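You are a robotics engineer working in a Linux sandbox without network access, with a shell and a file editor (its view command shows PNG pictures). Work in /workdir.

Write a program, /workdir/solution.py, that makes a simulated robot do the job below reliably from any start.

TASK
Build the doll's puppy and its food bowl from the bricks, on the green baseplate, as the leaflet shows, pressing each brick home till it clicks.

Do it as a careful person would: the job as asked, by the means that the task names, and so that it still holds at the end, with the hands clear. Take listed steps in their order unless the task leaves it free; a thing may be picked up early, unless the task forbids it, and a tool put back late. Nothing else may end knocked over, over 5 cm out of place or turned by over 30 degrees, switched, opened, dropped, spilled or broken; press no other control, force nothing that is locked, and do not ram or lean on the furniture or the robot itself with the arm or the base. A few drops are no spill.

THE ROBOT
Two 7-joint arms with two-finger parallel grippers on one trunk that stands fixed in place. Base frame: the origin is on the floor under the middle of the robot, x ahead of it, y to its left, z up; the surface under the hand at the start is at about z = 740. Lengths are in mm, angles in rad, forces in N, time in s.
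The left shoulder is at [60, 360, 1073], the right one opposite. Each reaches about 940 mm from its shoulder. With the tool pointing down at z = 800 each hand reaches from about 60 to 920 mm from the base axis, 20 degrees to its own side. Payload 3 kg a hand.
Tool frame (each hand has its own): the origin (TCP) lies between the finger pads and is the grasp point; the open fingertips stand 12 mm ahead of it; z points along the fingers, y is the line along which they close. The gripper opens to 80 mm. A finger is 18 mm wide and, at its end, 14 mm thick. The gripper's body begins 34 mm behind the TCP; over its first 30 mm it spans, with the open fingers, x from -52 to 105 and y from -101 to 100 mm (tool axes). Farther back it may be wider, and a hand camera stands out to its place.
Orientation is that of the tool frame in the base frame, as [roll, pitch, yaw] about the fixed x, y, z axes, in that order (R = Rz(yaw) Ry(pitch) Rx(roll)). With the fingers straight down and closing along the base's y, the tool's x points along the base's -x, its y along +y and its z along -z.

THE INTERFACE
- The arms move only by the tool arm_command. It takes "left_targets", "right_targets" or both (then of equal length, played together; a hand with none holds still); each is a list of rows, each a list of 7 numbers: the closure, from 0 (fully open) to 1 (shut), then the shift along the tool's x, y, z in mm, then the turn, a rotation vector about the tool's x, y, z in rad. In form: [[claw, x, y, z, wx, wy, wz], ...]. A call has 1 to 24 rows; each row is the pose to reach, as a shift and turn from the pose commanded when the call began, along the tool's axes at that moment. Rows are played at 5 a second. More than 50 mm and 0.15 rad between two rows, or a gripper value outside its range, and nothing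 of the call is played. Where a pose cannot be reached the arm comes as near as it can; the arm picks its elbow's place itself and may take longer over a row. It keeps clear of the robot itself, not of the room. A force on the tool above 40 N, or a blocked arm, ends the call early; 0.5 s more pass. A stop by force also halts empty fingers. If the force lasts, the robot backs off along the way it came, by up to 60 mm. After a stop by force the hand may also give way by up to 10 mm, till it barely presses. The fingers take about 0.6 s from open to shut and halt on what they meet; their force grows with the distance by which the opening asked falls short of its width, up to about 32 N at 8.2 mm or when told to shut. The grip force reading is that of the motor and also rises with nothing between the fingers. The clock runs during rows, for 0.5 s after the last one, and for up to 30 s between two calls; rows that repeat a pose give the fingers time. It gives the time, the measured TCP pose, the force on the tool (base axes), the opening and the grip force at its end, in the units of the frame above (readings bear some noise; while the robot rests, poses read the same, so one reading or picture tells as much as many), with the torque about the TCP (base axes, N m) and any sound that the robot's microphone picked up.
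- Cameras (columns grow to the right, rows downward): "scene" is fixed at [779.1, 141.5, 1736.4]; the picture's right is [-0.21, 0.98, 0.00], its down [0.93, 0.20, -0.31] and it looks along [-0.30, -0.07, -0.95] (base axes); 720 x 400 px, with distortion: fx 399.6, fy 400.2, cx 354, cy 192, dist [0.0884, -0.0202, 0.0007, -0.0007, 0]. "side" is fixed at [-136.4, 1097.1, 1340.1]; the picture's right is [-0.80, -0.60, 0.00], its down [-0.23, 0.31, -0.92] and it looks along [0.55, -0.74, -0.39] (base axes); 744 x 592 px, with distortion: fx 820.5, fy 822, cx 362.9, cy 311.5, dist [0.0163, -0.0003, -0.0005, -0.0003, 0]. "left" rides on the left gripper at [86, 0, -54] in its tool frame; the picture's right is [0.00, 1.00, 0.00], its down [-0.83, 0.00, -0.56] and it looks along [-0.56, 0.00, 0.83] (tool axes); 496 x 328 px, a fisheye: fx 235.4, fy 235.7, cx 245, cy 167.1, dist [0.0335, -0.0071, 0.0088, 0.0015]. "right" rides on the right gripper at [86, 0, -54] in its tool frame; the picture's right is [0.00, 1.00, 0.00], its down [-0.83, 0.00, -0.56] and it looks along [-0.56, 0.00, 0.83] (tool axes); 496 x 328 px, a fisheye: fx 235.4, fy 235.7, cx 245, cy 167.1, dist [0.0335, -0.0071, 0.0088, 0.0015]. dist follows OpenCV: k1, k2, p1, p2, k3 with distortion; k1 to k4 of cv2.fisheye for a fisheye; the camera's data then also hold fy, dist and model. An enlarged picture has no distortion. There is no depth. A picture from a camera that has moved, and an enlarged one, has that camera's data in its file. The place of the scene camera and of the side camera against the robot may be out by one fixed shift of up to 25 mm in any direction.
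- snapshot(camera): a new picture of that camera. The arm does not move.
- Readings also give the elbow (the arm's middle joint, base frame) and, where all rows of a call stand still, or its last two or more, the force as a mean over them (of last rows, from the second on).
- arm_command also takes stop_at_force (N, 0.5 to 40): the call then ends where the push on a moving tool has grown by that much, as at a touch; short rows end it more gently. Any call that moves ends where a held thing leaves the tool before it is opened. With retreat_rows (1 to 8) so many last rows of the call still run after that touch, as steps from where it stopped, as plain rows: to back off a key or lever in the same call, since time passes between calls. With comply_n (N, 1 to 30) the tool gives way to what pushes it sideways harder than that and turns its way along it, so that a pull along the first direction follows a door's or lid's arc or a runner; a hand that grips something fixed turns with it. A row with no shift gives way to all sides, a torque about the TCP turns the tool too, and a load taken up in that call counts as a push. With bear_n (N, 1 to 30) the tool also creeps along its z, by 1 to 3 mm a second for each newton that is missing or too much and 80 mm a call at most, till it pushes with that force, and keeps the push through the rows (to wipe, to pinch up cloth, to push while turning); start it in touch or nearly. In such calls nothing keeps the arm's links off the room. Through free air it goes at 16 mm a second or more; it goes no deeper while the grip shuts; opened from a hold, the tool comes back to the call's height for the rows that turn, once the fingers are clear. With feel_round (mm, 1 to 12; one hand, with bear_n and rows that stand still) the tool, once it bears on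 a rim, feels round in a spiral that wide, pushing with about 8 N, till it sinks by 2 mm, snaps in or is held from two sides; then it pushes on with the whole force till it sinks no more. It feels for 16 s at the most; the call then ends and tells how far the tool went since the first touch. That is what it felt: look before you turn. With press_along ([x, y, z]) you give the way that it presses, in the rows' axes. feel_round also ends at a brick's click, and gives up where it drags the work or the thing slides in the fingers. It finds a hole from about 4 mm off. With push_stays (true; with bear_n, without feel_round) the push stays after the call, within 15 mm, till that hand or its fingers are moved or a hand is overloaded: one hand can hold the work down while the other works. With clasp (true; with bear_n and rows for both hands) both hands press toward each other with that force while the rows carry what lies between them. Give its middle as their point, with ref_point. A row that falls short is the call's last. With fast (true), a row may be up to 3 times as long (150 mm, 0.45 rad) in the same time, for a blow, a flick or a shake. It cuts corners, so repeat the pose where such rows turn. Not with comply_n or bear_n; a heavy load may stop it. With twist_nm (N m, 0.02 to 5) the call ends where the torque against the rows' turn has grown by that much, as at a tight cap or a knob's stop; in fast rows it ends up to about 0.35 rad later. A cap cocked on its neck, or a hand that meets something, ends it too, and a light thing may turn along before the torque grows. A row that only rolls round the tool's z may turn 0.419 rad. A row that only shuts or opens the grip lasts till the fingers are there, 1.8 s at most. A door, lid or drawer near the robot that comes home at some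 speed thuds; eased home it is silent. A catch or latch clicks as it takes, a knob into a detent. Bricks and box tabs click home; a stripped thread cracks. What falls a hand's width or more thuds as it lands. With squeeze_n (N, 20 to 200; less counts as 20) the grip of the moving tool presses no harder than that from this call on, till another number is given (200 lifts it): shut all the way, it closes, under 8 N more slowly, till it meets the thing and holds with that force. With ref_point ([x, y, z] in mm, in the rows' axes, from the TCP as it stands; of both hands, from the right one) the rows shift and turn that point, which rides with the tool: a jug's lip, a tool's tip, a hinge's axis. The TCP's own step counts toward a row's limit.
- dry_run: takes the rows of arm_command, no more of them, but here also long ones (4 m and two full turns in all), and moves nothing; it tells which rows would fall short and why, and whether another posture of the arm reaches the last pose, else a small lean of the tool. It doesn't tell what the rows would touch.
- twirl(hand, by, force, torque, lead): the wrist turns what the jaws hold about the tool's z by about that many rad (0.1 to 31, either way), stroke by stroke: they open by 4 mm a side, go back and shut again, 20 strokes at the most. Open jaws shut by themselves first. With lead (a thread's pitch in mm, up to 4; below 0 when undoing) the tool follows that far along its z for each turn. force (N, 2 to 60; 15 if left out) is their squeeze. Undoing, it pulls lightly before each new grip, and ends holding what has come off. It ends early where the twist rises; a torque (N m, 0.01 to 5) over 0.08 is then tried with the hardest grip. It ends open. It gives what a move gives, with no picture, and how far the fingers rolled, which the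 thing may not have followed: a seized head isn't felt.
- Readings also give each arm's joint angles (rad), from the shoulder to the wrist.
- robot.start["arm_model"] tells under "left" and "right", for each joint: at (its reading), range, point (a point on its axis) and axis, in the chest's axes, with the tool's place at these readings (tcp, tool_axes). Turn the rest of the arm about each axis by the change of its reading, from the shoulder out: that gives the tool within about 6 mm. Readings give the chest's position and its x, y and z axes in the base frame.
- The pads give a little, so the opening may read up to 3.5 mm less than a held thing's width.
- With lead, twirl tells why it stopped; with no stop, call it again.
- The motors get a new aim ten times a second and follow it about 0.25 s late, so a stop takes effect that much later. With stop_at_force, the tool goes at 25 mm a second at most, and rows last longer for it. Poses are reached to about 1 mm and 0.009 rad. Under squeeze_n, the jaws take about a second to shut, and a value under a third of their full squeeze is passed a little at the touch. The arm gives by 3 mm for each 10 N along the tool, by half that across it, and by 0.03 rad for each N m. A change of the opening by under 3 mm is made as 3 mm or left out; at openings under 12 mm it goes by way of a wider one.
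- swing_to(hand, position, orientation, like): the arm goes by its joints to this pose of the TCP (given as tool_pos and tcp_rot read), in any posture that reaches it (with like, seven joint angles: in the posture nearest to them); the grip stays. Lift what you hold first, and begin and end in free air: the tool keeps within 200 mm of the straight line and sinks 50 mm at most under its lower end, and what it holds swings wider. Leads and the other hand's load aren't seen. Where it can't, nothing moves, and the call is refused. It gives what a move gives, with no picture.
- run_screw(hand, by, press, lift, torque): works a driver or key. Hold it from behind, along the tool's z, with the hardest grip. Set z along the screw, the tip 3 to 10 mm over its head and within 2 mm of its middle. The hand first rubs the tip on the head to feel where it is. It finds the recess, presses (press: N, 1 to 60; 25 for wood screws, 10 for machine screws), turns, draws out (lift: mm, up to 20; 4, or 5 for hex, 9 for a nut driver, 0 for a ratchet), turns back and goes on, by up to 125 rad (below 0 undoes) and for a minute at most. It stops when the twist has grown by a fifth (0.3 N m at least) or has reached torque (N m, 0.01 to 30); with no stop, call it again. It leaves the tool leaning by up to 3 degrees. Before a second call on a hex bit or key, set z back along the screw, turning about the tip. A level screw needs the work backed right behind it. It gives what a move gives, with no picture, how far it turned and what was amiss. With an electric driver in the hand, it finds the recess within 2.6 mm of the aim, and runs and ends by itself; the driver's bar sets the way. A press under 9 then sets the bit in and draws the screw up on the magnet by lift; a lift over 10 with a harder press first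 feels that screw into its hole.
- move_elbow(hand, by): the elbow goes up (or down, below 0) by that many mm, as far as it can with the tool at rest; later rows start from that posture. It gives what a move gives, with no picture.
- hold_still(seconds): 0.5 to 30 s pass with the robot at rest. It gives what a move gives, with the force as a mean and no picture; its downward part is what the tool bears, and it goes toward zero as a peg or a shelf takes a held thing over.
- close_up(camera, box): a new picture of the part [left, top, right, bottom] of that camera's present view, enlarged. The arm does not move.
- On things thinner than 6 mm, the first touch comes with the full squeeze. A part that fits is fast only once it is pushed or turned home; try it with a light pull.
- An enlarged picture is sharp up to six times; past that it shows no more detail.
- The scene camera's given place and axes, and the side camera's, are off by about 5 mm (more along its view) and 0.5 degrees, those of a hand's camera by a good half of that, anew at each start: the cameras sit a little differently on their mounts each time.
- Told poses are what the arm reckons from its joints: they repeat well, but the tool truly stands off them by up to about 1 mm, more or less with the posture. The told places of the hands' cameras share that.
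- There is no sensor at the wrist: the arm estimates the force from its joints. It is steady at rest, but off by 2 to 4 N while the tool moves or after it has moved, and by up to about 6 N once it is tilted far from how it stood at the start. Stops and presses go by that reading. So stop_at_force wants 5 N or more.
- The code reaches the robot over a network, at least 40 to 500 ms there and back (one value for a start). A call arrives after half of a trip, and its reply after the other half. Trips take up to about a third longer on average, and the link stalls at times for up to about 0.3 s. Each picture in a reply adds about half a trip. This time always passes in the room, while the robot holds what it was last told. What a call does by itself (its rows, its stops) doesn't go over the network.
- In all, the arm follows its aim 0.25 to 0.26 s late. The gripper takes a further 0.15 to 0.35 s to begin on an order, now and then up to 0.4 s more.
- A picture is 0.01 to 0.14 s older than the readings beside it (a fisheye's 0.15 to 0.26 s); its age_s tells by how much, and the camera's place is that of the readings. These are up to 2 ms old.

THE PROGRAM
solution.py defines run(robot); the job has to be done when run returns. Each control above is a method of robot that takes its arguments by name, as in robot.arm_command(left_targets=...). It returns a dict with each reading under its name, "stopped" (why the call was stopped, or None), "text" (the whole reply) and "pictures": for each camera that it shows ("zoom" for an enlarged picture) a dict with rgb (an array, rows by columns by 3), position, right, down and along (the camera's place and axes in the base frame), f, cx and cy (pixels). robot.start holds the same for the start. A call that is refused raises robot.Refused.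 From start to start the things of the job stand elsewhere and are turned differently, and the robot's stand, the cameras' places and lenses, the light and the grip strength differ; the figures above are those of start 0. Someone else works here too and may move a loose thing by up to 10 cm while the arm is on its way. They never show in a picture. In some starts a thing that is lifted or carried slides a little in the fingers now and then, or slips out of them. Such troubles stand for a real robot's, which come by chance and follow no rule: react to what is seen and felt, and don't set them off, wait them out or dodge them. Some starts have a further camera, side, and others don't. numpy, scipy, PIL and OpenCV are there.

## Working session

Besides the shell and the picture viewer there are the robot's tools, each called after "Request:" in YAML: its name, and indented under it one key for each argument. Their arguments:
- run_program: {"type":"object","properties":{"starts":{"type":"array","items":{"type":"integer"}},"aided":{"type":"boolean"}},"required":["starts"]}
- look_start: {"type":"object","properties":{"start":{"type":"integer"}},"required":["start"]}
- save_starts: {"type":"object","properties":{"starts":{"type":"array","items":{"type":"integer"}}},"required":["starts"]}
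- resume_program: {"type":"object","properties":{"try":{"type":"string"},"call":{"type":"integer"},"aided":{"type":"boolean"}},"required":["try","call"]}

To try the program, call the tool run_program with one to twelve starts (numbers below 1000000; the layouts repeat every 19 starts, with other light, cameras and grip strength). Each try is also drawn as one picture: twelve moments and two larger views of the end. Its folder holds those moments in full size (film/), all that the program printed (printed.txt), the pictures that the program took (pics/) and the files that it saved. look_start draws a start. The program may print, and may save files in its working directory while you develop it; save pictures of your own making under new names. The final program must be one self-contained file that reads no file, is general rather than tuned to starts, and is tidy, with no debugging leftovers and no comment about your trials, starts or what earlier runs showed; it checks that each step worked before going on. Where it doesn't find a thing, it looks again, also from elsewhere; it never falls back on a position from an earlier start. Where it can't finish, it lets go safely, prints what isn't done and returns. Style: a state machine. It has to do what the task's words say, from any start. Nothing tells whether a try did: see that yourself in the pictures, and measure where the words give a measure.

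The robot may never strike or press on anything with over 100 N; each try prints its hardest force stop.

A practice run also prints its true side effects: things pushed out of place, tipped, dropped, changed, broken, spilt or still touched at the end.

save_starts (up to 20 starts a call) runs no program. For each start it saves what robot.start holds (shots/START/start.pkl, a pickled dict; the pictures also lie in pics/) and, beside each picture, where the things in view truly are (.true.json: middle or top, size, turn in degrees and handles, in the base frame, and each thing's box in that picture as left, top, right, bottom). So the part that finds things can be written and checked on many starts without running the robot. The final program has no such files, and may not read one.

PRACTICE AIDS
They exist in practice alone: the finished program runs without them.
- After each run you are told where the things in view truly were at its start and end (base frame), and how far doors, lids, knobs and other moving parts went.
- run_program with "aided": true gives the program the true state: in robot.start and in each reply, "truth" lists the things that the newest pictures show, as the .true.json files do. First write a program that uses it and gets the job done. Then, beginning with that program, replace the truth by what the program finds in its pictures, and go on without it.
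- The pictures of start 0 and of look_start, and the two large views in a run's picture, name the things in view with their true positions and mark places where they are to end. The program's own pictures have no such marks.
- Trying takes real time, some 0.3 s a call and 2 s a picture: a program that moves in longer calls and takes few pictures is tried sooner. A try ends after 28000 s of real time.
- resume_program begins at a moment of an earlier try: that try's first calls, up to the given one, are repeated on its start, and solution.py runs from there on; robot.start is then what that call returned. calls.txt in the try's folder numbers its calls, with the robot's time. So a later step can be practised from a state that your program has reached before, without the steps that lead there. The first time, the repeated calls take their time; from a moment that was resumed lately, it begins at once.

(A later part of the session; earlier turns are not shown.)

```bash
cd /workdir && cat src/a_model.py src/b_vision.py
```

```text
"""Builds the doll's puppy and its food bowl from bricks on the green baseplate.

The hand cameras find the pieces by colour and by fitting the edges of their
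known shapes.  Every piece is picked, lined up with its seat in one picture that
shows both, pressed until it clicks and then looked at again.  Lengths are in mm,
angles in rad, and a pose is a 4 x 4 matrix in the robot's base frame.
"""
from collections import Counter
from contextlib import suppress
from dataclasses import dataclass
from enum import Enum, auto
from itertools import chain, islice, product

import cv2
import numpy as np
from scipy.spatial import cKDTree
from scipy.spatial.transform import Rotation

# ---------------------------------------------------------------- geometry

QUARTER = np.pi / 2
FINGERS_DOWN = np.diag([-1.0, 1.0, -1.0, 1.0])


def shift(x=0.0, y=0.0, z=0.0):
    pose = np.eye(4)
    pose[:3, 3] = x, y, z
    return pose


def turn(x=0.0, y=0.0, z=0.0):
    pose = np.eye(4)
    pose[:3, :3] = cv2.Rodrigues(np.array([x, y, z], float))[0]
    return pose


def level(x, y, z, yaw):
    return shift(x, y, z) @ turn(z=yaw)


def inverse(pose):
    back = np.eye(4)
    back[:3, :3] = pose[:3, :3].T
    back[:3, 3] = -pose[:3, :3].T @ pose[:3, 3]
    return back


def apply(pose, points):
    return np.asarray(points, float) @ pose[:3, :3].T + pose[:3, 3]


def offset(start, end):
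    """Shift and rotation vector from one pose to another, in the first one's axes."""
    step = inverse(start) @ end
    return np.r_[step[:3, 3], Rotation.from_matrix(step[:3, :3]).as_rotvec()]


def moved(pose, step):
    return pose @ shift(*step[:3]) @ turn(*step[3:])


def raised(pose, height):
    return shift(z=height) @ pose


def heading(pose):
    """The turn about the vertical of a piece, or of a tool that points down."""
    return np.arctan2(-pose[0, 1], pose[1, 1])


def levelled(pose, z):
    return level(*pose[:2, 3], z, heading(pose))


def wrap(angle, period=2 * np.pi):
    return (angle + period / 2) % period - period / 2


def apart(a, b):
    """Horizontal distance between two poses."""
    return float(np.hypot(*(a[:2, 3] - b[:2, 3])))


def block(x, y, z):
    """The bounding planes (normal, distance) of a box with the given ranges."""
    return np.array([[-1, 0, 0, -x[0]], [1, 0, 0, x[1]], [0, -1, 0, -y[0]],
                     [0, 1, 0, y[1]], [0, 0, -1, -z[0]], [0, 0, 1, z[1]]], float)


@dataclass
class Edges:
    """Edge samples of a rigid body, in its own frame."""
    points: np.ndarray
    directions: np.ndarray
    on_stud: np.ndarray

    @classmethod
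    def along(cls, lines, spacing):
        points, directions = [], []
        for a, b in np.asarray(lines, float):
            length = np.linalg.norm(b - a)
            count = max(2, int(length / spacing))
            points.append(a + np.outer((np.arange(count) + 0.7) / (count + 0.4), b - a))
            directions.append(np.tile((b - a) / length, (count, 1)))
        return cls(np.vstack(points), np.vstack(directions), np.zeros(sum(map(len, points)), bool))

    @classmethod
    def round_studs(cls, centres, z):
        angle = np.arange(12) * np.pi / 6 + 0.13
        ring = np.c_[np.cos(angle), np.sin(angle), 0 * angle]
        points = np.reshape([ring * radius + [x, y, z] for x, y in centres
                             for radius in (STUD_RADIUS, BORE_RADIUS)], (-1, 3))
        directions = np.tile(ring[:, [1, 0, 2]] * [-1, 1, 0], (2 * len(centres), 1))
        return cls(points, directions, np.ones(len(points), bool))

    @classmethod
    def joined(cls, parts):
        return cls(*(np.concatenate([getattr(part, name) for part in parts])
                     for name in ("points", "directions", "on_stud")))

    def __len__(self):
        return len(self.points)

    def __getitem__(self, pick):
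        return Edges(self.points[pick], self.directions[pick], self.on_stud[pick])

    def placed(self, pose):
        return Edges(apply(pose, self.points), self.directions @ pose[:3, :3].T, self.on_stud)


# ---------------------------------------------------------------- the bricks and the leaflet's plan

PITCH, BRICK, PLATE = 16.0, 19.2, 6.4
STUD_HEIGHT, STUD_RADIUS, BORE_RADIUS = 4.3, 4.62, 2.88
PLAY, BEVEL, SLOPE_LIP = 0.1, 0.17, 7.1
TABLE = 740.0


class Shape:
    """A piece's body, studs and edges; the origin is the middle of its underside."""

    def __init__(self, long, wide, height, form="studded"):
        self.half = np.array([long, wide]) * PITCH / 2 - PLAY
        self.height, self.area, self.sloped = height, long * wide * PITCH ** 2, form == "sloped"
        self.period = 2 * np.pi if self.sloped else QUARTER if long == wide else np.pi
        (a, b), low, high = self.half - BEVEL, BEVEL, height - BEVEL
        grid = (np.array(list(product(range(long), range(wide)))) - [(long - 1) / 2, (wide - 1) / 2]) * PITCH
        count = wide * {"studded": long, "sloped": 1, "smooth": 0}[form]
        self.studs = grid[:count]
        self.crown = self.studs.mean(0) if count else np.zeros(2)
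        self.top = height + (STUD_HEIGHT if count else 0.0)
        self.planes = block((-a, a), (-b, b), (low, high))
        profile = [(-a, low), (a, low), (a, high), (-a, high)]
        if self.sloped:
            profile[2:3] = [(a, SLOPE_LIP), (0, high)]
            normal = np.array([high - SLOPE_LIP, 0, a]) / np.hypot(high - SLOPE_LIP, a)
            self.planes = np.vstack([self.planes, np.r_[normal, normal[2] * high]])
        lines = [((x, -b, z), (x, b, z)) for x, z in profile]
        lines += [((x, y, z), (x2, y, z2)) for y in (-b, b)
                  for (x, z), (x2, z2) in zip(profile, profile[1:] + profile[:1])]
        rims = Edges.round_studs(self.studs, self.top)
        self.edges = Edges.joined([Edges.along(lines, 1.5), rims])
        self.absent_studs = Edges.round_studs(grid[count:], height + STUD_HEIGHT)
        self.hull = np.vstack([np.reshape(lines, (-1, 3)), rims.points])
        self.surface = np.vstack([Edges.along(lines, 4.0).points, np.reshape(lines, (-1, 3)),
                                  rims.points[::3], [(0, 0, height)]])


@dataclass(frozen=True, eq=False)
class Kind:
    name: str
    colour: str
    shape: Shape


SQUARE_BRICK, SQUARE_PLATE = Shape(2, 2, BRICK), Shape(2, 2, PLATE)
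SQUARE_TILE = Shape(2, 2, PLATE, "smooth")
BASEPLATE = Kind("green baseplate", "green", Shape(10, 6, PLATE))
WHITE_2X2 = Kind("white 2x2 brick", "white", SQUARE_BRICK)
WHITE_2X3 = Kind("white 2x3 brick", "white", Shape(3, 2, BRICK))
WHITE_2X6 = Kind("white 2x6 plate", "white", Shape(6, 2, PLATE))
ORANGE_2X2 = Kind("orange 2x2 brick", "orange", SQUARE_BRICK)
ORANGE_2X4 = Kind("orange 2x4 brick", "orange", Shape(4, 2, BRICK))
ORANGE_PLATE = Kind("orange 2x4 plate", "orange", Shape(4, 2, PLATE))
ORANGE_SLOPE = Kind("orange sloped brick", "orange", Shape(2, 2, BRICK, "sloped"))
BLUE_2X2 = Kind("blue 2x2 brick", "blue", SQUARE_BRICK)
YELLOW_TILE = Kind("yellow 2x2 tile", "yellow", SQUARE_TILE)
BROWN_TILE = Kind("brown 2x2 tile", "brown", SQUARE_TILE)
BROWN_1X2 = Kind("brown 1x2 brick", "brown", Shape(2, 1, BRICK))
BLACK_TILE = Kind("black 1x2 tile", "black", Shape(2, 1, PLATE, "smooth"))
RED_PLATE = Kind("red 2x2 plate", "red", SQUARE_PLATE)
PINK_PLATE = Kind("pink 2x2 plate", "pink", SQUARE_PLATE)


@dataclass(frozen=True, eq=False)
class Seat:
    """Where a piece belongs on the baseplate; its height is counted in plates."""
    step: int
    kind: Kind
    x: float
    y: float
    plates: int
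    crosswise: bool = False
    overhanging: bool = False

    @property
    def pose(self):
        return level(self.x, self.y, self.plates * PLATE, QUARTER * self.crosswise)


# The puppy looks along the baseplate's +x, with the bowl at its right.
PLAN = [
    Seat(2, WHITE_2X2, -48, 0, 1), Seat(2, WHITE_2X2, 16, 0, 1),
    Seat(3, ORANGE_2X2, -48, 0, 4), Seat(3, ORANGE_2X2, 16, 0, 4),
    Seat(4, BLUE_2X2, 64, -32, 1), Seat(4, YELLOW_TILE, 64, -32, 4),
    Seat(5, WHITE_2X6, -16, 0, 7),
    Seat(6, ORANGE_2X4, -32, 0, 8), Seat(6, WHITE_2X2, 16, 0, 8),
    Seat(7, BROWN_TILE, -16, 0, 11), Seat(7, RED_PLATE, 16, 0, 11),
    Seat(7, ORANGE_SLOPE, -48, 0, 11),
    Seat(8, WHITE_2X3, 24, 0, 12),
    Seat(9, ORANGE_PLATE, 16, 0, 15, crosswise=True),
    Seat(9, BLACK_TILE, 40, 0, 15, crosswise=True, overhanging=True),
    Seat(10, ORANGE_2X2, 16, 0, 16),
    Seat(10, BROWN_1X2, 16, 24, 16, overhanging=True),
    Seat(10, BROWN_1X2, 16, -24, 16, overhanging=True),
    Seat(11, ORANGE_PLATE, 16, 0, 19, crosswise=True), Seat(11, PINK_PLATE, 16, 0, 20),
]
KINDS = list(dict.fromkeys(seat.kind for seat in PLAN))


@dataclass(eq=False)
class Piece:
    kind: Kind
    pose: np.ndarray
    score: float = 1.0

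    @property
    def body(self):
        return self.kind.shape, self.pose

    def like_poses(self):
        """All poses in which the piece looks the same."""
        return [self.pose @ turn(z=angle) for angle in np.arange(0, 6, self.kind.shape.period)]

    def pose_like(self, other):
        return min(self.like_poses(), key=lambda pose: abs(wrap(heading(pose) - heading(other))))


# ---------------------------------------------------------------- the gripper, in its tool frame

TIP, FINGER_HALF, WIDEST = 12.0, 9.4, 80.0
# Boxes, each given by its x, y and z ranges; a finger's y counts from its pad.
FINGER = [((-FINGER_HALF, FINGER_HALF), (0, 14.5), (-7, TIP)), ((-10, 10), (8, 18), (-13, -5)),
          ((-10, 10), (8, 21), (-13, -9)), ((-10.5, 10.5), (12, 24), (-17, -13)),
          ((-10.5, 10.5), (12, 26.5), (-35, -17))]
PALM = ((-22, 22), (-101, 101), (-66, -34))
HOUSING = [((-30, 30), (-101, 101), (-112, -66)), ((-55, 0), (-15, 15), (-112, -45)),
           ((0, 106), (-18, 18), (-112, -50)), ((-48, 48), (-92, 48), (-170, -110)),
           ((-75, 75), (-75, 75), (-260, -150))]


def finger_blocks(opening):
    near = [(x, (opening / 2 + y[0], opening / 2 + y[1]), z) for x, y, z in FINGER]
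    return near + [(x, (-y[1], -y[0]), z) for x, y, z in near]


def pad_edges(opening):
    """The edges of the black finger pads that a hand's camera sees."""
    lines = np.array([[(8.6, 9.5, 9.0), (9.6, 9.0, -6.7)], [(8.6, 3.0, 9.0), (8.6, 12.0, 9.0)],
                      [(9.6, 3.0, -6.7), (9.6, 9.0, -6.7)], [(-7.5, 2.0, -6.7), (-7.5, 7.9, -6.7)],
                      [(9.6, 7.9, -6.7), (-7.5, 7.9, -6.7)]]) + [0, opening / 2, 0]
    return Edges.along([*lines, *(lines * [1, -1, 1])], 0.6)


# ---------------------------------------------------------------- fitting edges in pictures

BINS = 12


class View:
    """A picture without distortion, with its camera's pose (x right, y down, z ahead)."""

    def __init__(self, rgb, pose, focal, centre):
        self.rgb, self.pose, self.focal, self.centre = rgb, pose, focal, np.asarray(centre, float)
        self.eye = pose[:3, 3]
        self.matrix = np.array([[focal, 0, centre[0]], [0, focal, centre[1]], [0, 0, 1.0]])
        self._slopes, self._votes = {}, {}

    def project(self, points):
        local = apply(inverse(self.pose), points)
        return self.centre + self.focal * local[..., :2] / np.maximum(local[..., 2:], 1.0)

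    def on_plane(self, pixels, z):
        pixels = np.asarray(pixels, float)
        rays = np.concatenate([(pixels - self.centre) / self.focal, np.ones_like(pixels[..., :1])], -1)
        rays = rays @ self.pose[:3, :3].T
        return self.eye + rays * (z - self.eye[2]) / rays[..., 2:]

    def contains(self, pixels, margin=3):
        size = np.array(self.rgb.shape[1::-1])
        return np.all((pixels >= margin) & (pixels < size - margin), axis=-1)

    def crop(self, rows, columns):
        return View(self.rgb[rows, columns], self.pose, self.focal,
                    self.centre - [columns.start, rows.start])

    def scale(self, point):
        """Pixels per mm at a point."""
        return self.focal / ((point - self.eye) @ self.pose[:3, 2])

    def slopes(self, blur):
        """The colour gradients and the strength that sets an edge apart from the grain."""
        if blur not in self._slopes:
            tone = np.log(cv2.GaussianBlur(self.rgb.astype(np.float32), (0, 0), blur) + 24.0)
            across = cv2.Sobel(tone, cv2.CV_32F, 1, 0, scale=blur / 8)
            down = cv2.Sobel(tone, cv2.CV_32F, 0, 1, scale=blur / 8)
            grain = np.median(np.sqrt((across[::3, ::3] ** 2 + down[::3, ::3] ** 2).sum(-1)))
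            self._slopes[blur] = across, down, 0.012 + 1.5 * float(grain)
        return self._slopes[blur]

    def votes(self, blur):
        """For each edge direction, how much each pixel looks like such an edge (0 to 1)."""
        if blur not in self._votes:
            across, down, grain = self.slopes(blur)
            xx, xy, yy = ((a * b).sum(-1) for a, b in ((across, across), (across, down), (down, down)))
            maps = []
            for angle in np.arange(BINS) * np.pi / BINS:
                c, s = np.float32(np.cos(angle)), np.float32(np.sin(angle))
                normal = np.maximum(c * c * xx + 2 * c * s * xy + s * s * yy, 0)
                maps.append(normal / (normal + 4 * np.maximum(xx + yy - normal, 0) + grain ** 2))
            self._votes[blur] = np.stack(maps)
        return self._votes[blur]


def shaded_by_solid(planes, eye, points):
    """Which points a convex solid hides from the eye."""
    start = planes[:, :3] @ eye - planes[:, 3] + 0.08
    rate = (points - eye) @ planes[:, :3].T
    cross = -start / np.where(np.abs(rate) < 1e-9, 1e-9, rate)
    enter = np.where(rate < 0, cross, 0).max(1)
    leave = np.where(rate >= 0, cross, 1).min(1)
    return enter < np.minimum(leave, 1)


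def shaded_by_piece(shape, pose, eye, points):
    back = inverse(pose)
    eye, points = apply(back, eye), apply(back, points)
    hidden = shaded_by_solid(shape.planes, eye, points)
    if len(shape.studs) and eye[2] > shape.top:
        low, high = shape.studs.min(0), shape.studs.max(0)
        for z in np.linspace(shape.height, shape.top, 3):
            below = points[:, 2] < min(z + 0.01, shape.top - 0.1)
            part = (z - eye[2]) / np.minimum(points[:, 2:] - eye[2], -1e-6)
            at = eye[:2] + part * (points[:, :2] - eye[:2])
            stud = np.clip(low + np.round((at - low) / PITCH) * PITCH, low, high)
            hidden |= below & (np.linalg.norm(at - stud, axis=1) < STUD_RADIUS + 0.3)
    return hidden


def in_picture(view, edges, pose):
    """The edges' pixels, their unit normals, and the pixels' derivatives by the body's six motions."""
    to_camera = inverse(view.pose) @ pose
    local = apply(to_camera, edges.points)
    depth = np.maximum(local[:, 2], 1.0)
    flat = local[:, :2] / depth[:, None]
    axes = to_camera[:3, :3]
    by_shift = (axes[:2] - flat[:, :, None] * axes[2]) * (view.focal / depth)[:, None, None]
    by_turn = np.cross(edges.points[:, None, :], by_shift)
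    along = np.einsum("nij,nj->ni", by_shift, edges.directions)
    normals = along[:, ::-1] * [1, -1] / (np.linalg.norm(along, axis=1, keepdims=True) + 1e-9)
    return view.centre + view.focal * flat, normals, np.concatenate([by_shift, by_turn], 2)


def visible_edges(view, parts, pose, others=(), gripper=None):
    """The edges that a view shows of a body made of parts: (shape, pose in the body).

    Other pieces (shape, pose) and the gripper (pose, opening) may hide some of them.
    """
    edges = Edges.joined([shape.edges.placed(at) for shape, at in parts])
    edges = edges[view.contains(view.project(apply(pose, edges.points)))]
    for shape, at in [(shape, pose @ at) for shape, at in parts] + list(others):
        edges = edges[~shaded_by_piece(shape, at, view.eye, apply(pose, edges.points))]
    if gripper is not None:
        back = inverse(gripper[0])
        for ranges in finger_blocks(gripper[1]) + [PALM]:
            planes = block(*ranges) + [0, 0, 0, 0.5]
            edges = edges[~shaded_by_solid(planes, apply(back, view.eye),
                                           apply(back @ pose, edges.points))]
    return edges


def edge_votes(view, pixels, normals, blur):
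    """The picture's support for edges at the given pixels; any leading axes are kept."""
    votes = view.votes(blur)
    bins = np.round(np.arctan2(normals[:, 1], normals[:, 0]) * BINS / np.pi).astype(int) % BINS
    column = np.clip(np.rint(pixels[..., 0]).astype(np.int32), 0, votes.shape[2] - 1)
    row = np.clip(np.rint(pixels[..., 1]).astype(np.int32), 0, votes.shape[1] - 1)
    return votes[bins, row, column]


def blur_for(pixels):
    return min((1.0, 1.5, 2.2, 3.2, 4.5), key=lambda blur: abs(blur - pixels))


def search_pose(view, edges, pose, reach, spacing=0.7, most=260):
    """The best supported pose on a grid; reach gives the range of each of the six motions."""
    edges = edges[np.unique(np.linspace(0, len(edges) - 1, most).astype(int))]
    scale = view.scale(apply(pose, edges.points.mean(0)))
    lever = np.sqrt((edges.points ** 2).sum(1).mean())
    steps = np.r_[[spacing] * 3, [1.3 * spacing / lever] * 3]
    axes = [np.arange(-np.ceil(r / s), np.ceil(r / s) + 1) * s for r, s in zip(reach, steps)]
    shifts = np.stack(np.meshgrid(*axes[:3]), -1).reshape(-1, 3)
    best, best_score = pose, -np.inf
    for angles in np.stack(np.meshgrid(*axes[3:]), -1).reshape(-1, 3):
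        turned = pose @ turn(*angles)
        _, normals, _ = in_picture(view, edges, turned)
        points = apply(turned, edges.points) + (shifts @ pose[:3, :3].T)[:, None]
        score = edge_votes(view, view.project(points), normals, blur_for(0.45 * spacing * scale)).mean(1)
        if score.max() > best_score:
            best, best_score = pose @ shift(*shifts[score.argmax()]) @ turn(*angles), score.max()
    return best


def nearest_edges(view, pixels, normals, window, blur):
    """How far along its normal each sample lies from the picture's edge, and that edge's weight."""
    across, down, grain = view.slopes(blur)
    reach = np.linspace(-window, window, 2 * int(np.ceil(window / 0.6)) + 1)
    at = (pixels[:, None] + reach[:, None] * normals[:, None]).astype(np.float32)
    gx, gy = (cv2.remap(image, at[..., 0], at[..., 1], cv2.INTER_LINEAR) for image in (across, down))
    nx, ny = normals[:, 0, None, None], normals[:, 1, None, None]
    strength = ((gx * nx + gy * ny) ** 2).sum(-1)
    quality = strength / (strength + 4 * ((gx * ny - gy * nx) ** 2).sum(-1) + grain ** 2)
    strength = np.sqrt(strength)
    peak = (strength[:, 1:-1] >= strength[:, :-2]) & (strength[:, 1:-1] > strength[:, 2:])
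    merit = peak * (quality * strength ** 0.3 * np.exp(-(reach / window) ** 2))[:, 1:-1]
    rows, index = np.arange(len(pixels)), merit.argmax(1) + 1
    before, top, after = (strength[rows, index + k] for k in (-1, 0, 1))
    between = np.clip(0.5 * (after - before) / (2 * top - before - after + 1e-9), -0.5, 0.5)
    return reach[index] + between * (reach[1] - reach[0]), quality[rows, index] * peak.any(1)


def refine_pose(sightings, pose, prior, spread, window=1.0):
    """Least-squares pose from (view, edges) pairs, held to a prior pose by the given spread."""
    stiffness = np.diag(1.0 / np.square(spread))
    for width in window * np.array([1.0, 1.0, 0.7, 0.7, 0.5, 0.5]):
        matrix, pull = stiffness.copy(), stiffness @ offset(pose, prior)
        for view, edges in (sighting for sighting in sightings if len(sighting[1])):
            scale = view.scale(apply(pose, edges.points.mean(0)))
            pixels, normals, motion = in_picture(view, edges, pose)
            reach = max(width * scale, 1.8)
            error, weight = nearest_edges(view, pixels, normals, reach, blur_for(0.15 * scale))
            rows = np.einsum("ni,nij->nj", normals, motion)
            weight = weight / (1 + (error / (0.4 * reach)) ** 2) / (0.6 * scale) ** 2
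            matrix += rows.T @ (rows * weight[:, None])
            pull += rows.T @ (error * weight)
        pose = moved(pose, np.linalg.solve(matrix, pull))
    return pose


def support(view, edges, pose):
    """How well the picture bears out the edges at this pose, from 0 to 1."""
    if len(edges) < 8:
        return 0.0
    scale = view.scale(apply(pose, edges.points.mean(0)))
    pixels, normals, _ = in_picture(view, edges, pose)
    near = max(0.3 * scale, 1.1)
    error, weight = nearest_edges(view, pixels, normals, 2 * near, blur_for(0.15 * scale))
    return float(np.mean(weight * np.exp(-0.5 * (error / near) ** 2)))


def balanced_support(view, edges, pose):
    """Support in which studs and outer edges count alike, as studs also match one row off."""
    groups = [group for group in (edges[edges.on_stud], edges[~edges.on_stud]) if len(group) >= 8]
    return float(np.prod([support(view, group, pose) for group in groups]) ** (1 / len(groups))) if groups else 0.0
```

```bash
cd /workdir && cat src/c_finding.py src/d_arm.py
```

```text
# ---------------------------------------------------------------- finding things on the table


def plan_view(views, low, high, grain=0.5):
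    """Pictures taken from one place, joined into one that looks straight down on the table.

    It spans the rectangle from low to high (x, y) at the given mm per pixel, with the
    base's y to the right and its x downward.  What no picture shows stays black.
    """
    eye = views[0].eye
    pose = np.array([[0, 1, 0, eye[0]], [1, 0, 0, eye[1]], [0, 0, -1, eye[2]], [0, 0, 0, 1.0]])
    rows, columns = ((np.asarray(high) - low) / grain).astype(int)
    plan = View(None, pose, (eye[2] - TABLE) / grain, (eye[:2] - low)[::-1] / grain)
    total, weight = np.zeros((rows, columns, 3), np.float32), np.zeros((rows, columns), np.float32)
    for view in views:
        mapping = plan.matrix @ pose[:3, :3].T @ view.pose[:3, :3] @ np.linalg.inv(view.matrix)
        inside = np.zeros(view.rgb.shape[:2], np.uint8)
        inside[2:-2, 2:-2] = view.rgb[2:-2, 2:-2].any(-1)
        share = np.minimum(cv2.distanceTransform(inside, cv2.DIST_C, 3), 20)
        share = cv2.warpPerspective(share, mapping, (columns, rows))
        shrink = 0.4 * grain * view.focal / (eye[2] - TABLE)
        source = cv2.GaussianBlur(view.rgb, (0, 0), shrink) if shrink > 0.6 else view.rgb
        total += cv2.warpPerspective(source, mapping, (columns, rows)) * share[..., None]
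        weight += share
    plan.rgb = (total / np.maximum(weight, 1e-6)[..., None]).astype(np.uint8)
    return plan


# Each colour as it looks beside wood of the first colour, with its range from shade to full light.
PALETTE = [("wood", (170, 135, 100), 0.5, 1.5), ("wood", (112, 80, 56), 0.65, 1.2),
           ("white", (176, 158, 154), 0.5, 1.6), ("orange", (178, 63, 7), 0.6, 1.45),
           ("yellow", (190, 113, 4), 0.55, 1.45), ("brown", (86, 37, 17), 0.4, 1.4),
           ("red", (125, 9, 8), 0.35, 1.6), ("pink", (195, 80, 112), 0.5, 1.4),
           ("blue", (14, 34, 105), 0.35, 1.7), ("green", (14, 70, 22), 0.4, 1.8),
           ("black", (29, 21, 23), 0.3, 1.8)]
COLOURS = [*dict.fromkeys(entry[0] for entry in PALETTE), "unseen"]
WOOD, UNSEEN = COLOURS.index("wood"), COLOURS.index("unseen")
FAMILIES = [("white",), ("orange",), ("yellow",), ("brown", "black"), ("red",), ("pink",), ("blue",)]
FAINT = 0.25
LEAFLET_HEIGHT, LEAFLET_LEAN = 310.0, np.radians(28)
LOW_CLUTTER, TALL_CLUTTER = 30.0, 70.0


def colour_table():
    """The nearest palette colour for every RGB value, in steps of four."""
    samples = [(COLOURS.index(name), np.array(rgb) * light) for name, rgb, dim, bright in PALETTE
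               for light in np.geomspace(dim, bright, 14)]
    tree = cKDTree(np.log(np.array([rgb for _, rgb in samples]) + 30.0))
    cube = np.moveaxis(np.mgrid[2:320:4, 2:320:4, 2:320:4], 0, -1)
    return np.array([index for index, _ in samples], np.uint8)[tree.query(np.log(cube + 30.0))[1]]


COLOUR_TABLE = colour_table()


def wood_colour(rgb):
    """The table's colour in a picture that shows a good deal of it."""
    pixels = cv2.blur(rgb, (5, 5))[::4, ::4].reshape(-1, 3).astype(float)
    pixels = pixels[(pixels.min(1) > 20) & (pixels.max(1) < 250)]
    tint = np.log(pixels[:, [0, 2]] / pixels[:, 1:2])
    middle = np.array([0.28, -0.33])
    for radius in (0.17, 0.13, 0.1, 0.1):
        near = np.linalg.norm(tint - middle, axis=1) < radius
        if near.sum() < 50:
            return np.array(PALETTE[0][1], float)
        middle = np.median(tint[near], axis=0)
    return np.median(pixels[near], axis=0)


def colour_labels(rgb):
    balanced = cv2.GaussianBlur(rgb, (0, 0), 1.0) * (PALETTE[0][1] / wood_colour(rgb))
    steps = np.minimum(balanced / 4, len(COLOUR_TABLE) - 1).astype(int)
    labels = cv2.medianBlur(COLOUR_TABLE[steps[..., 0], steps[..., 1], steps[..., 2]], 5)
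    labels[cv2.dilate(np.uint8(~rgb.any(-1)), disc(2)) > 0] = UNSEEN
    return labels


def disc(radius):
    return cv2.getStructuringElement(cv2.MORPH_ELLIPSE, (2 * int(round(radius)) + 1,) * 2)


def outline(view, shape, pose):
    return cv2.convexHull(np.rint(view.project(apply(pose, shape.hull))).astype(np.int32))[:, 0]


def silhouettes(view, bodies):
    mask = np.zeros(view.rgb.shape[:2], np.uint8)
    for shape, pose in bodies:
        cv2.fillConvexPoly(mask, outline(view, shape, pose), 1)
    return mask


def match_outline(plan, blob, shape):
    """The upright poses in which a shape's outline covers a blob best."""
    rows, columns = np.nonzero(blob)
    spot = plan.on_plane([columns.mean(), rows.mean()], TABLE + shape.height / 2)
    pad = int(np.linalg.norm(shape.half) * plan.scale(spot)) + 25
    gain = np.float32(blob[rows.min():rows.max() + 1, columns.min():columns.max() + 1]) - 0.5
    gain = cv2.copyMakeBorder(gain, pad, pad, pad, pad, cv2.BORDER_CONSTANT, value=-0.5)[::2, ::2]
    corner = np.array([columns.min(), rows.min()]) - pad
    poses, scores = [], []
    for yaw in np.arange(0, shape.period, np.pi / 24):
        pose = level(*spot[:2], TABLE, yaw)
        polygon = outline(plan, shape, pose)
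        origin = polygon.min(0)
        stamp = np.zeros((np.ptp(polygon, axis=0) // 2 + 1)[::-1], np.float32)
        cv2.fillConvexPoly(stamp, (polygon - origin) // 2, 1.0)
        _, score, _, at = cv2.minMaxLoc(cv2.matchTemplate(gain, stamp, cv2.TM_CCORR))
        slide = plan.on_plane([corner + 2 * np.array(at), origin], TABLE + shape.height / 2)
        poses.append(shift(*(slide[0] - slide[1])) @ pose)
        scores.append(score)
    scores = np.array(scores)
    peaks = np.flatnonzero((scores >= np.roll(scores, 1)) & (scores > np.roll(scores, -1)))
    return [poses[i] for i in sorted(peaks, key=lambda i: -scores[i])[:4] if scores[i] > 0.75 * scores.max()]


def fit_standing(view, parts, pose, reach, others=(), gripper=None):
    """The pose and the score of a body that stands on the table near a given pose."""
    spacing = max(0.7, reach / 8)
    edges = visible_edges(view, parts, pose, others, gripper)
    if len(edges) < 20:
        return pose, 0.0
    pose = search_pose(view, edges, pose, [reach, reach, 0, 0, 0, 0.1], spacing)
    edges = visible_edges(view, parts, pose, others, gripper)
    pose = refine_pose([(view, edges)], pose, pose, [3, 3, 0.5, 1e-5, 1e-5, 0.2], 1.5 * spacing)
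    return pose, balanced_support(view, edges, pose)


def fit_piece(view, kind, pose, reach, others=(), gripper=None):
    pose, score = fit_standing(view, [(kind.shape, np.eye(4))], pose, reach, others, gripper)
    return Piece(kind, levelled(pose, TABLE), score * (1 - support(view, kind.shape.absent_studs, pose)))


def best_row(view, parts, pose, others=(), gripper=None):
    """The best supported one of a baseplate's pose and the poses a stud's pitch off it."""
    poses = [pose @ shift(PITCH * x, PITCH * y) for x, y in ((0, 0), (1, 0), (-1, 0), (0, 1), (0, -1))]
    return max(poses, key=lambda at: balanced_support(view, visible_edges(view, parts, at, others, gripper), at))


def find_baseplate(plan, labels, parts, former):
    """The pose and the score of the baseplate, with what is built on it, in a plan view."""
    scale = plan.scale([0, 0, TABLE])
    green = cv2.morphologyEx(np.uint8(labels == COLOURS.index("green")), cv2.MORPH_OPEN, disc(3 * scale))
    bridged = cv2.dilate(green, np.ones((int(45 * scale),) * 2, np.uint8))
    count, blobs = cv2.connectedComponents(bridged)
    guesses = [] if former is None else [former]
    for blob in ((blobs == index) & green for index in range(1, count)):
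        if 0.35 < blob.sum() / (BASEPLATE.shape.area * scale ** 2) < 1.5:
            filled = cv2.fillConvexPoly(np.zeros_like(green), cv2.convexHull(cv2.findNonZero(blob)), 1)
            guesses += match_outline(plan, filled, BASEPLATE.shape)

    def in_view(pose):
        return plan.contains(outline(plan, BASEPLATE.shape, pose), -4 * scale).all()

    fits = [(None, 0.0)]
    for pose in filter(in_view, guesses):
        pose = pose if former is None else Piece(BASEPLATE, pose).pose_like(former)
        for _ in range(5):
            fitted, score = fit_standing(plan, parts, pose, 8.0)
            pose = best_row(plan, parts, fitted)
            if apart(pose, fitted) < 1:
                fits.append((pose, score * in_view(pose)))
                break
    return max(fits, key=lambda fit: fit[1])


def find_pieces(plan, labels):
    """The pieces that stand on the wood in a plan view."""
    scale = plan.scale([0, 0, TABLE])
    found = []
    for family in FAMILIES:
        kinds = [kind for kind in KINDS if kind.colour in family]
        areas = [kind.shape.area * scale ** 2 for kind in kinds]
        mask = np.uint8(np.isin(labels, [COLOURS.index(colour) for colour in family]))
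        mask = cv2.morphologyEx(mask, cv2.MORPH_CLOSE, disc(1.5 * scale))
        for _ in range(3):
            mask = cv2.morphologyEx(mask, cv2.MORPH_OPEN, disc(3 * scale))
            _, blobs, stats, _ = cv2.connectedComponentsWithStats(mask)
            mask[:] = 0
            for index, (left, top, width, height, area) in enumerate(stats[1:], 1):
                if not 0.5 * min(areas) < area < 4 * max(areas):
                    continue
                margin = int(30 * scale)
                window = (slice(max(top - margin, 0), top + height + margin),
                          slice(max(left - margin, 0), left + width + margin))
                view, blob = plan.crop(*window), np.uint8(blobs[window] == index)
                pieces = explain_blob(view, labels[window], blob, kinds)
                best = max(pieces, key=lambda piece: piece.score, default=None)
                if best is not None and best.score > FAINT:
                    found.append(best)
                    mask[window] |= blob > cv2.dilate(silhouettes(view, [best.body]), disc(2 * scale))
    return found


def explain_blob(plan, labels, blob, kinds):
    """The pieces that may account for a blob of colour, scored by edges, colour and extent."""
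    scale = plan.scale([0, 0, TABLE])
    for kind in kinds:
        if blob.sum() < 0.5 * kind.shape.area * scale ** 2:
            continue
        for pose in match_outline(plan, blob, kind.shape):
            piece = fit_piece(plan, kind, pose, 3.0)
            if not plan.contains(outline(plan, *piece.body)).all():
                continue
            inside = silhouettes(plan, [piece.body])
            rim = cv2.dilate(inside, disc(5 * scale)) > cv2.dilate(inside, disc(1.5 * scale))
            if np.mean(labels[rim] == WOOD) < 0.35 or np.mean(labels[rim] == UNSEEN) > 0.1:
                continue
            own_colour = np.mean(labels[inside > 0] == COLOURS.index(kind.colour))
            piece.score *= (0.3 + 0.45 * blob[inside > 0].mean() + 0.25 * own_colour) * (1 - blob[rim].mean())
            yield piece


def columns_over(points, height):
    """Points that fill the space from the table up to a height over the given places."""
    return np.vstack([points + [0, 0, up] for up in np.linspace(0, height, int(height / 10) + 1)])


def find_leaflets(plan, labels, behind):
    """Points on the large white boards that stand on the table beyond a given x and lean back."""
    scale = plan.scale([0, 0, TABLE])
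    white = cv2.morphologyEx(np.uint8(labels == COLOURS.index("white")), cv2.MORPH_OPEN, disc(1.5 * scale))
    _, blobs, stats, _ = cv2.connectedComponentsWithStats(white)
    points, covered = [np.empty((0, 3))], np.zeros_like(white)
    for index in 1 + np.flatnonzero(stats[1:, cv2.CC_STAT_AREA] > 5000 * scale ** 2):
        hull = cv2.convexHull(cv2.findNonZero(np.uint8(blobs == index)))
        cv2.fillConvexPoly(covered, hull, 1)
        corners = plan.on_plane(cv2.approxPolyDP(hull, 3 * scale, True)[:, 0], TABLE)
        for a, b in zip(corners, np.roll(corners, 1, axis=0)):
            back = np.array([b[1] - a[1], a[0] - b[0], 0]) / np.linalg.norm(b - a)
            back *= np.sign(back @ (corners.mean(0) - a))
            front = np.rint(plan.project(np.linspace(a, b, 9) - 6 * back)).astype(int)
            on_wood = plan.contains(front).sum() > 4 and np.mean(
                [labels[row, column] == WOOD for column, row in front[plan.contains(front)]]) > 0.5
            if back[0] > 0.8 and np.linalg.norm(b - a) > 40 and max(a[0], b[0]) > behind and on_wood:
                foot = np.linspace(a, b, int(np.linalg.norm(b - a) / 10) + 2)
                rise = back * np.sin(LEAFLET_LEAN) + [0, 0, np.cos(LEAFLET_LEAN)]
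                points += [foot + rise * length for length in np.arange(0, LEAFLET_HEIGHT, 10.0)]
    return np.vstack(points), covered


def find_clutter(plan, labels, explained):
    """Points that bound whatever else stands on the table; brightly coloured things count as tall."""
    scale = plan.scale([0, 0, TABLE])
    free = cv2.dilate(explained, disc(9 * scale)) == 0
    stride = int(7 * scale)
    points = []
    for names, height, width in ((("brown", "black"), LOW_CLUTTER, 1.5),
                                 (("yellow", "pink", "red", "orange", "green", "blue"), TALL_CLUTTER, 4)):
        mask = np.uint8(np.isin(labels, [COLOURS.index(name) for name in names]) & free)
        mask = cv2.morphologyEx(mask, cv2.MORPH_OPEN, disc(width * scale))
        _, blobs, stats, _ = cv2.connectedComponentsWithStats(mask)
        mask &= stats[blobs, cv2.CC_STAT_AREA] > 100 * scale ** 2
        rims = cv2.findContours(mask, cv2.RETR_EXTERNAL, cv2.CHAIN_APPROX_NONE)[0]
        pixels = np.vstack([np.empty((0, 2))] + [rim[::stride, 0] for rim in rims])
        points.append(columns_over(plan.on_plane(pixels, TABLE), height))
    return np.vstack(points)


# ---------------------------------------------------------------- the arms

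WRIST_BEHIND, WRIST_ASIDE, ARM_LENGTH = 207.0, 88.0, 719.0
ROLL_MIDDLE, ROLL_SPAN = 0.785, 2.865
ROWS_PER_CALL, ROW_SHIFT, ROW_TURN, FINEST_TURN = 24, 42.0, 0.13, 0.0055
RESTING_JOINTS = [-0.41, -0.63, 0.0, 2.69, 0.0, 1.09, -0.41]
OUTWARD_YIELD = 0.12


class Trouble(Exception):
    """A step did not work out."""


def camera_pose(picture):
    left, _, right = np.linalg.svd(np.stack([picture["right"], picture["down"], picture["along"]], 1))
    pose = shift(*picture["position"])
    pose[:3, :3] = left @ right
    return pose


class Hand:
    """One arm with its gripper and its camera; pose is where the tool is, aim where it was sent."""

    def __init__(self, robot, side, heard):
        self.robot, self.side, self.heard = robot, side, heard
        self.sign = 1 if side == "left" else -1
        self.shoulder = np.array([60.0, 360.0 * self.sign, 1073.0])
        self.rest = shift(380, 500 * self.sign, 1060) @ FINGERS_DOWN
        self.opening = WIDEST
        self.note(robot.start)
        self.aim = self.pose
        self.lens = robot.start["pictures"][side]
        self.mount = inverse(self.pose) @ camera_pose(self.lens)

    def note(self, reply):
        self.pose = shift(*reply[self.side + "_tool_pos"])
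        self.pose[:3, :3] = Rotation.from_euler("xyz", reply[self.side + "_tcp_rot"]).as_matrix()
        self.width = reply[self.side + "_width"]
        self.push = reply[self.side + "_wrist_force"][2]
        self.elbow_drift = abs(reply[self.side + "_joint angles"][2])
        self.listen(reply)

    def listen(self, reply):
        sounds = " ".join(line for line in reply["text"].splitlines() if line.startswith("heard"))
        self.heard.update({sound: sounds.count(sound) for sound in ("click", "pop")})

    def azimuth(self, point):
        return np.arctan2(point[1] - self.shoulder[1], point[0] - self.shoulder[0])

    def roll(self, pose):
        """How far the last joint stands from the middle of its range in a pose."""
        x, y, _ = ((self.shoulder - pose[:3, 3]) * [1, 1, pose[2, 2] ** 4]) @ pose[:3, :3]
        return wrap(np.arctan2(y, x) + self.sign * ROLL_MIDDLE)

    def slack(self, pose):
        """How far a pose lies inside the arm's reach, in mm."""
        x, y, z = apply(inverse(pose), self.shoulder)
        stretch = np.hypot(np.hypot(x, y) - WRIST_ASIDE, z + WRIST_BEHIND)
        return min(ARM_LENGTH - stretch, stretch - 220, 200 * (ROLL_SPAN - 0.15 - abs(self.roll(pose))))

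    def within_reach(self, pose):
        """The pose, drawn toward the arm's easy range as far as need be."""
        for _ in range(15):
            if self.slack(pose) < 20:
                pose = shift(*0.1 * ([480, 200 * self.sign] - pose[:2, 3])) @ pose
        return pose

    def line(self, start, end, stride=ROW_SHIFT):
        """Poses on a straight line, turning the way that keeps the last joint in its range."""
        a, b = start[:3, 3], end[:3, 3]
        swing = self.azimuth(b) - self.azimuth(a)
        spin = self.roll(end) - self.roll(start)
        spin += wrap(heading(end) - heading(start) - swing - spin)
        tilt = offset(turn(z=swing + spin) @ start, end)[3:]
        count = np.linalg.norm(b - a) / stride
        count = int(max(count, (abs(spin) + 1.5 * abs(swing) + np.linalg.norm(tilt)) / ROW_TURN)) + 1
        poses = []
        for part in np.arange(1, count + 1) / count:
            point = a + part * (b - a)
            pose = turn(z=self.azimuth(point) - self.azimuth(a) + part * spin) @ start @ turn(*(part * tilt))
            pose[:3, 3] = point
            poses.append(pose)
        return poses

    def route(self, *stops, stride=ROW_SHIFT):
        """Poses through the given stops, with a short rest at each."""
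        poses = []
        for start, end in zip((self.aim, *stops), stops):
            poses += self.line(start, end, stride) + [end]
        return poses

    def play(self, poses, **options):
        for first in range(0, len(poses), ROWS_PER_CALL):
            part = poses[first:first + ROWS_PER_CALL]
            rows = [[1 - self.opening / WIDEST, *map(float, offset(self.aim, pose))] for pose in part]
            reply = self.robot.arm_command(**{self.side + "_targets": rows}, **options)
            self.note(reply)
            self.aim = self.pose if reply["stopped"] else part[-1]
            if reply["stopped"]:
                raise Trouble(f"the {self.side} hand was {reply['stopped']}")

    def move(self, *stops, stride=ROW_SHIFT, **options):
        """Goes through free air and makes sure of having got to the last stop."""
        self.play(self.route(*stops, stride=stride), **options)
        if self.misses(stops[-1]):
            self.aim = self.pose
            self.raise_elbow()
            self.play(self.route(stops[-1]), stop_at_force=10)
        if self.misses(stops[-1]):
            self.aim = self.pose
            raise Trouble(f"the {self.side} hand fell short")
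        self.aim = moved(self.aim, offset(self.aim, self.pose) / 2)

    def misses(self, pose):
        return np.linalg.norm(offset(self.pose, pose) * [1, 1, 1, 100, 100, 100]) > 5

    def come_to_rest(self):
        self.note(self.robot.hold_still(seconds=0.5))
        self.aim = self.pose

    def raise_elbow(self):
        """Undoes the elbow's sideways drift, which would in time run the shoulder into its stop."""
        if self.elbow_drift > 0.45:
            self.note(self.robot.move_elbow(hand=self.side, by=200))
            self.aim = self.pose

    def untwist(self):
        """Brings the resting arm back into its natural posture."""
        if self.elbow_drift > 0.5:
            angles = Rotation.from_matrix(self.rest[:3, :3]).as_euler("xyz")
            self.note(self.robot.swing_to(hand=self.side, position=self.rest[:3, 3].tolist(),
                                          orientation=angles.tolist(), like=RESTING_JOINTS))
            self.aim = self.pose

    def nudge(self, wanted):
        """Corrects the aim by what the pose is off; turns finer than the arm's steps are left out."""
        error = offset(self.pose, wanted)
        error[3:] *= np.abs(error[3:]) > FINEST_TURN
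        self.play([moved(self.aim, error)] * 2)

    def sink(self, depth, aside=(0.0, 0.0)):
        """Lowers the aim slowly; against something, the arm's give makes this a push."""
        self.play(self.route(shift(*aside, -depth) @ self.aim, stride=2.0))

    def bear_down(self, depth):
        """Pushes harder, or eases off, making up for the way the arm yields outward under load."""
        azimuth = self.azimuth(self.pose[:3, 3])
        self.sink(depth, -OUTWARD_YIELD * depth * np.array([np.cos(azimuth), np.sin(azimuth)]))

    def touch_down(self, pose, short=2.5, stride=ROW_SHIFT):
        """Goes slowly to a pose next to something, and is content with a touch that far short of it."""
        try:
            self.move(pose, stride=stride, stop_at_force=9)
        except Trouble:
            if np.linalg.norm(offset(self.pose, pose)[:3]) > short:
                raise

    def set_opening(self, opening):
        self.opening = float(np.clip(opening, 0, WIDEST))
        self.play([self.aim])

    @property
    def gripper(self):
        return self.pose, self.width

    def fisheye_pixels(self, points):
        x, y, z = apply(inverse(self.pose @ self.mount), points).T
        aside = np.hypot(x, y) + 1e-9
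        angle = np.arctan2(aside, z)
        bent = angle * (1 + sum(k * angle ** (2 * n) for n, k in enumerate(self.lens["dist"], 1)))
        return np.c_[self.lens["cx"] + self.lens["f"] * bent * x / aside,
                     self.lens["cy"] + self.lens["fy"] * bent * y / aside]

    def photograph(self, points, margin=0.0):
        """An enlarged picture that shows the points and a margin (mm) round them."""
        pixels = self.fisheye_pixels(points)
        distance = np.linalg.norm(np.mean(points, axis=0) - (self.pose @ self.mount)[:3, 3])
        border = margin * self.lens["f"] / distance
        size = np.array(self.lens["rgb"].shape[1::-1])
        low = np.clip(pixels.min(0) - border, 0, size - 30)
        high = np.clip(pixels.max(0) + border, low + 30, size)
        reply = self.robot.close_up(camera=self.side, box=[*map(float, low), *map(float, high)])
        self.listen(reply)
        picture = reply["pictures"]["zoom"]
        return View(picture["rgb"], self.pose @ self.mount, picture["f"], (picture["cx"], picture["cy"]))

    def photograph_table(self, low, high):
        """A plan view of a rectangle of the table, from as many pictures as it takes to be sharp."""
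        cuts = [np.linspace(a, b, int(np.ceil((b - a) / 270)) + 1) for a, b in zip(low, high)]
        views = []
        for xs, ys in product(*(list(zip(cut, cut[1:])) for cut in cuts)):
            tile = list(product(np.linspace(*xs, 3), np.linspace(*ys, 3), [TABLE]))
            views.append(self.photograph(np.array(tile), 6.0))
        return plan_view(views, low, high)

    def calibrate(self):
        """Corrects the camera's place on the hand by how it sees the finger pads."""
        sightings = []
        for opening in (WIDEST, WIDEST / 2):
            self.set_opening(opening)
            edges = pad_edges(self.width)
            sightings.append((self.photograph(apply(self.pose, edges.points), 14.0), edges))
        seen = search_pose(*sightings[-1], self.pose, [10, 10, 10, 0, 0, 0], 1.0)
        for window in (1.5, 0.6):
            seen = refine_pose(sightings, seen, self.pose, [5, 5, 5, 0.006, 0.006, 0.006], window)
        if min(support(view, edges, seen) for view, edges in sightings) < 0.45:
            return False
        self.mount = inverse(seen) @ self.pose @ self.mount
        return True
```

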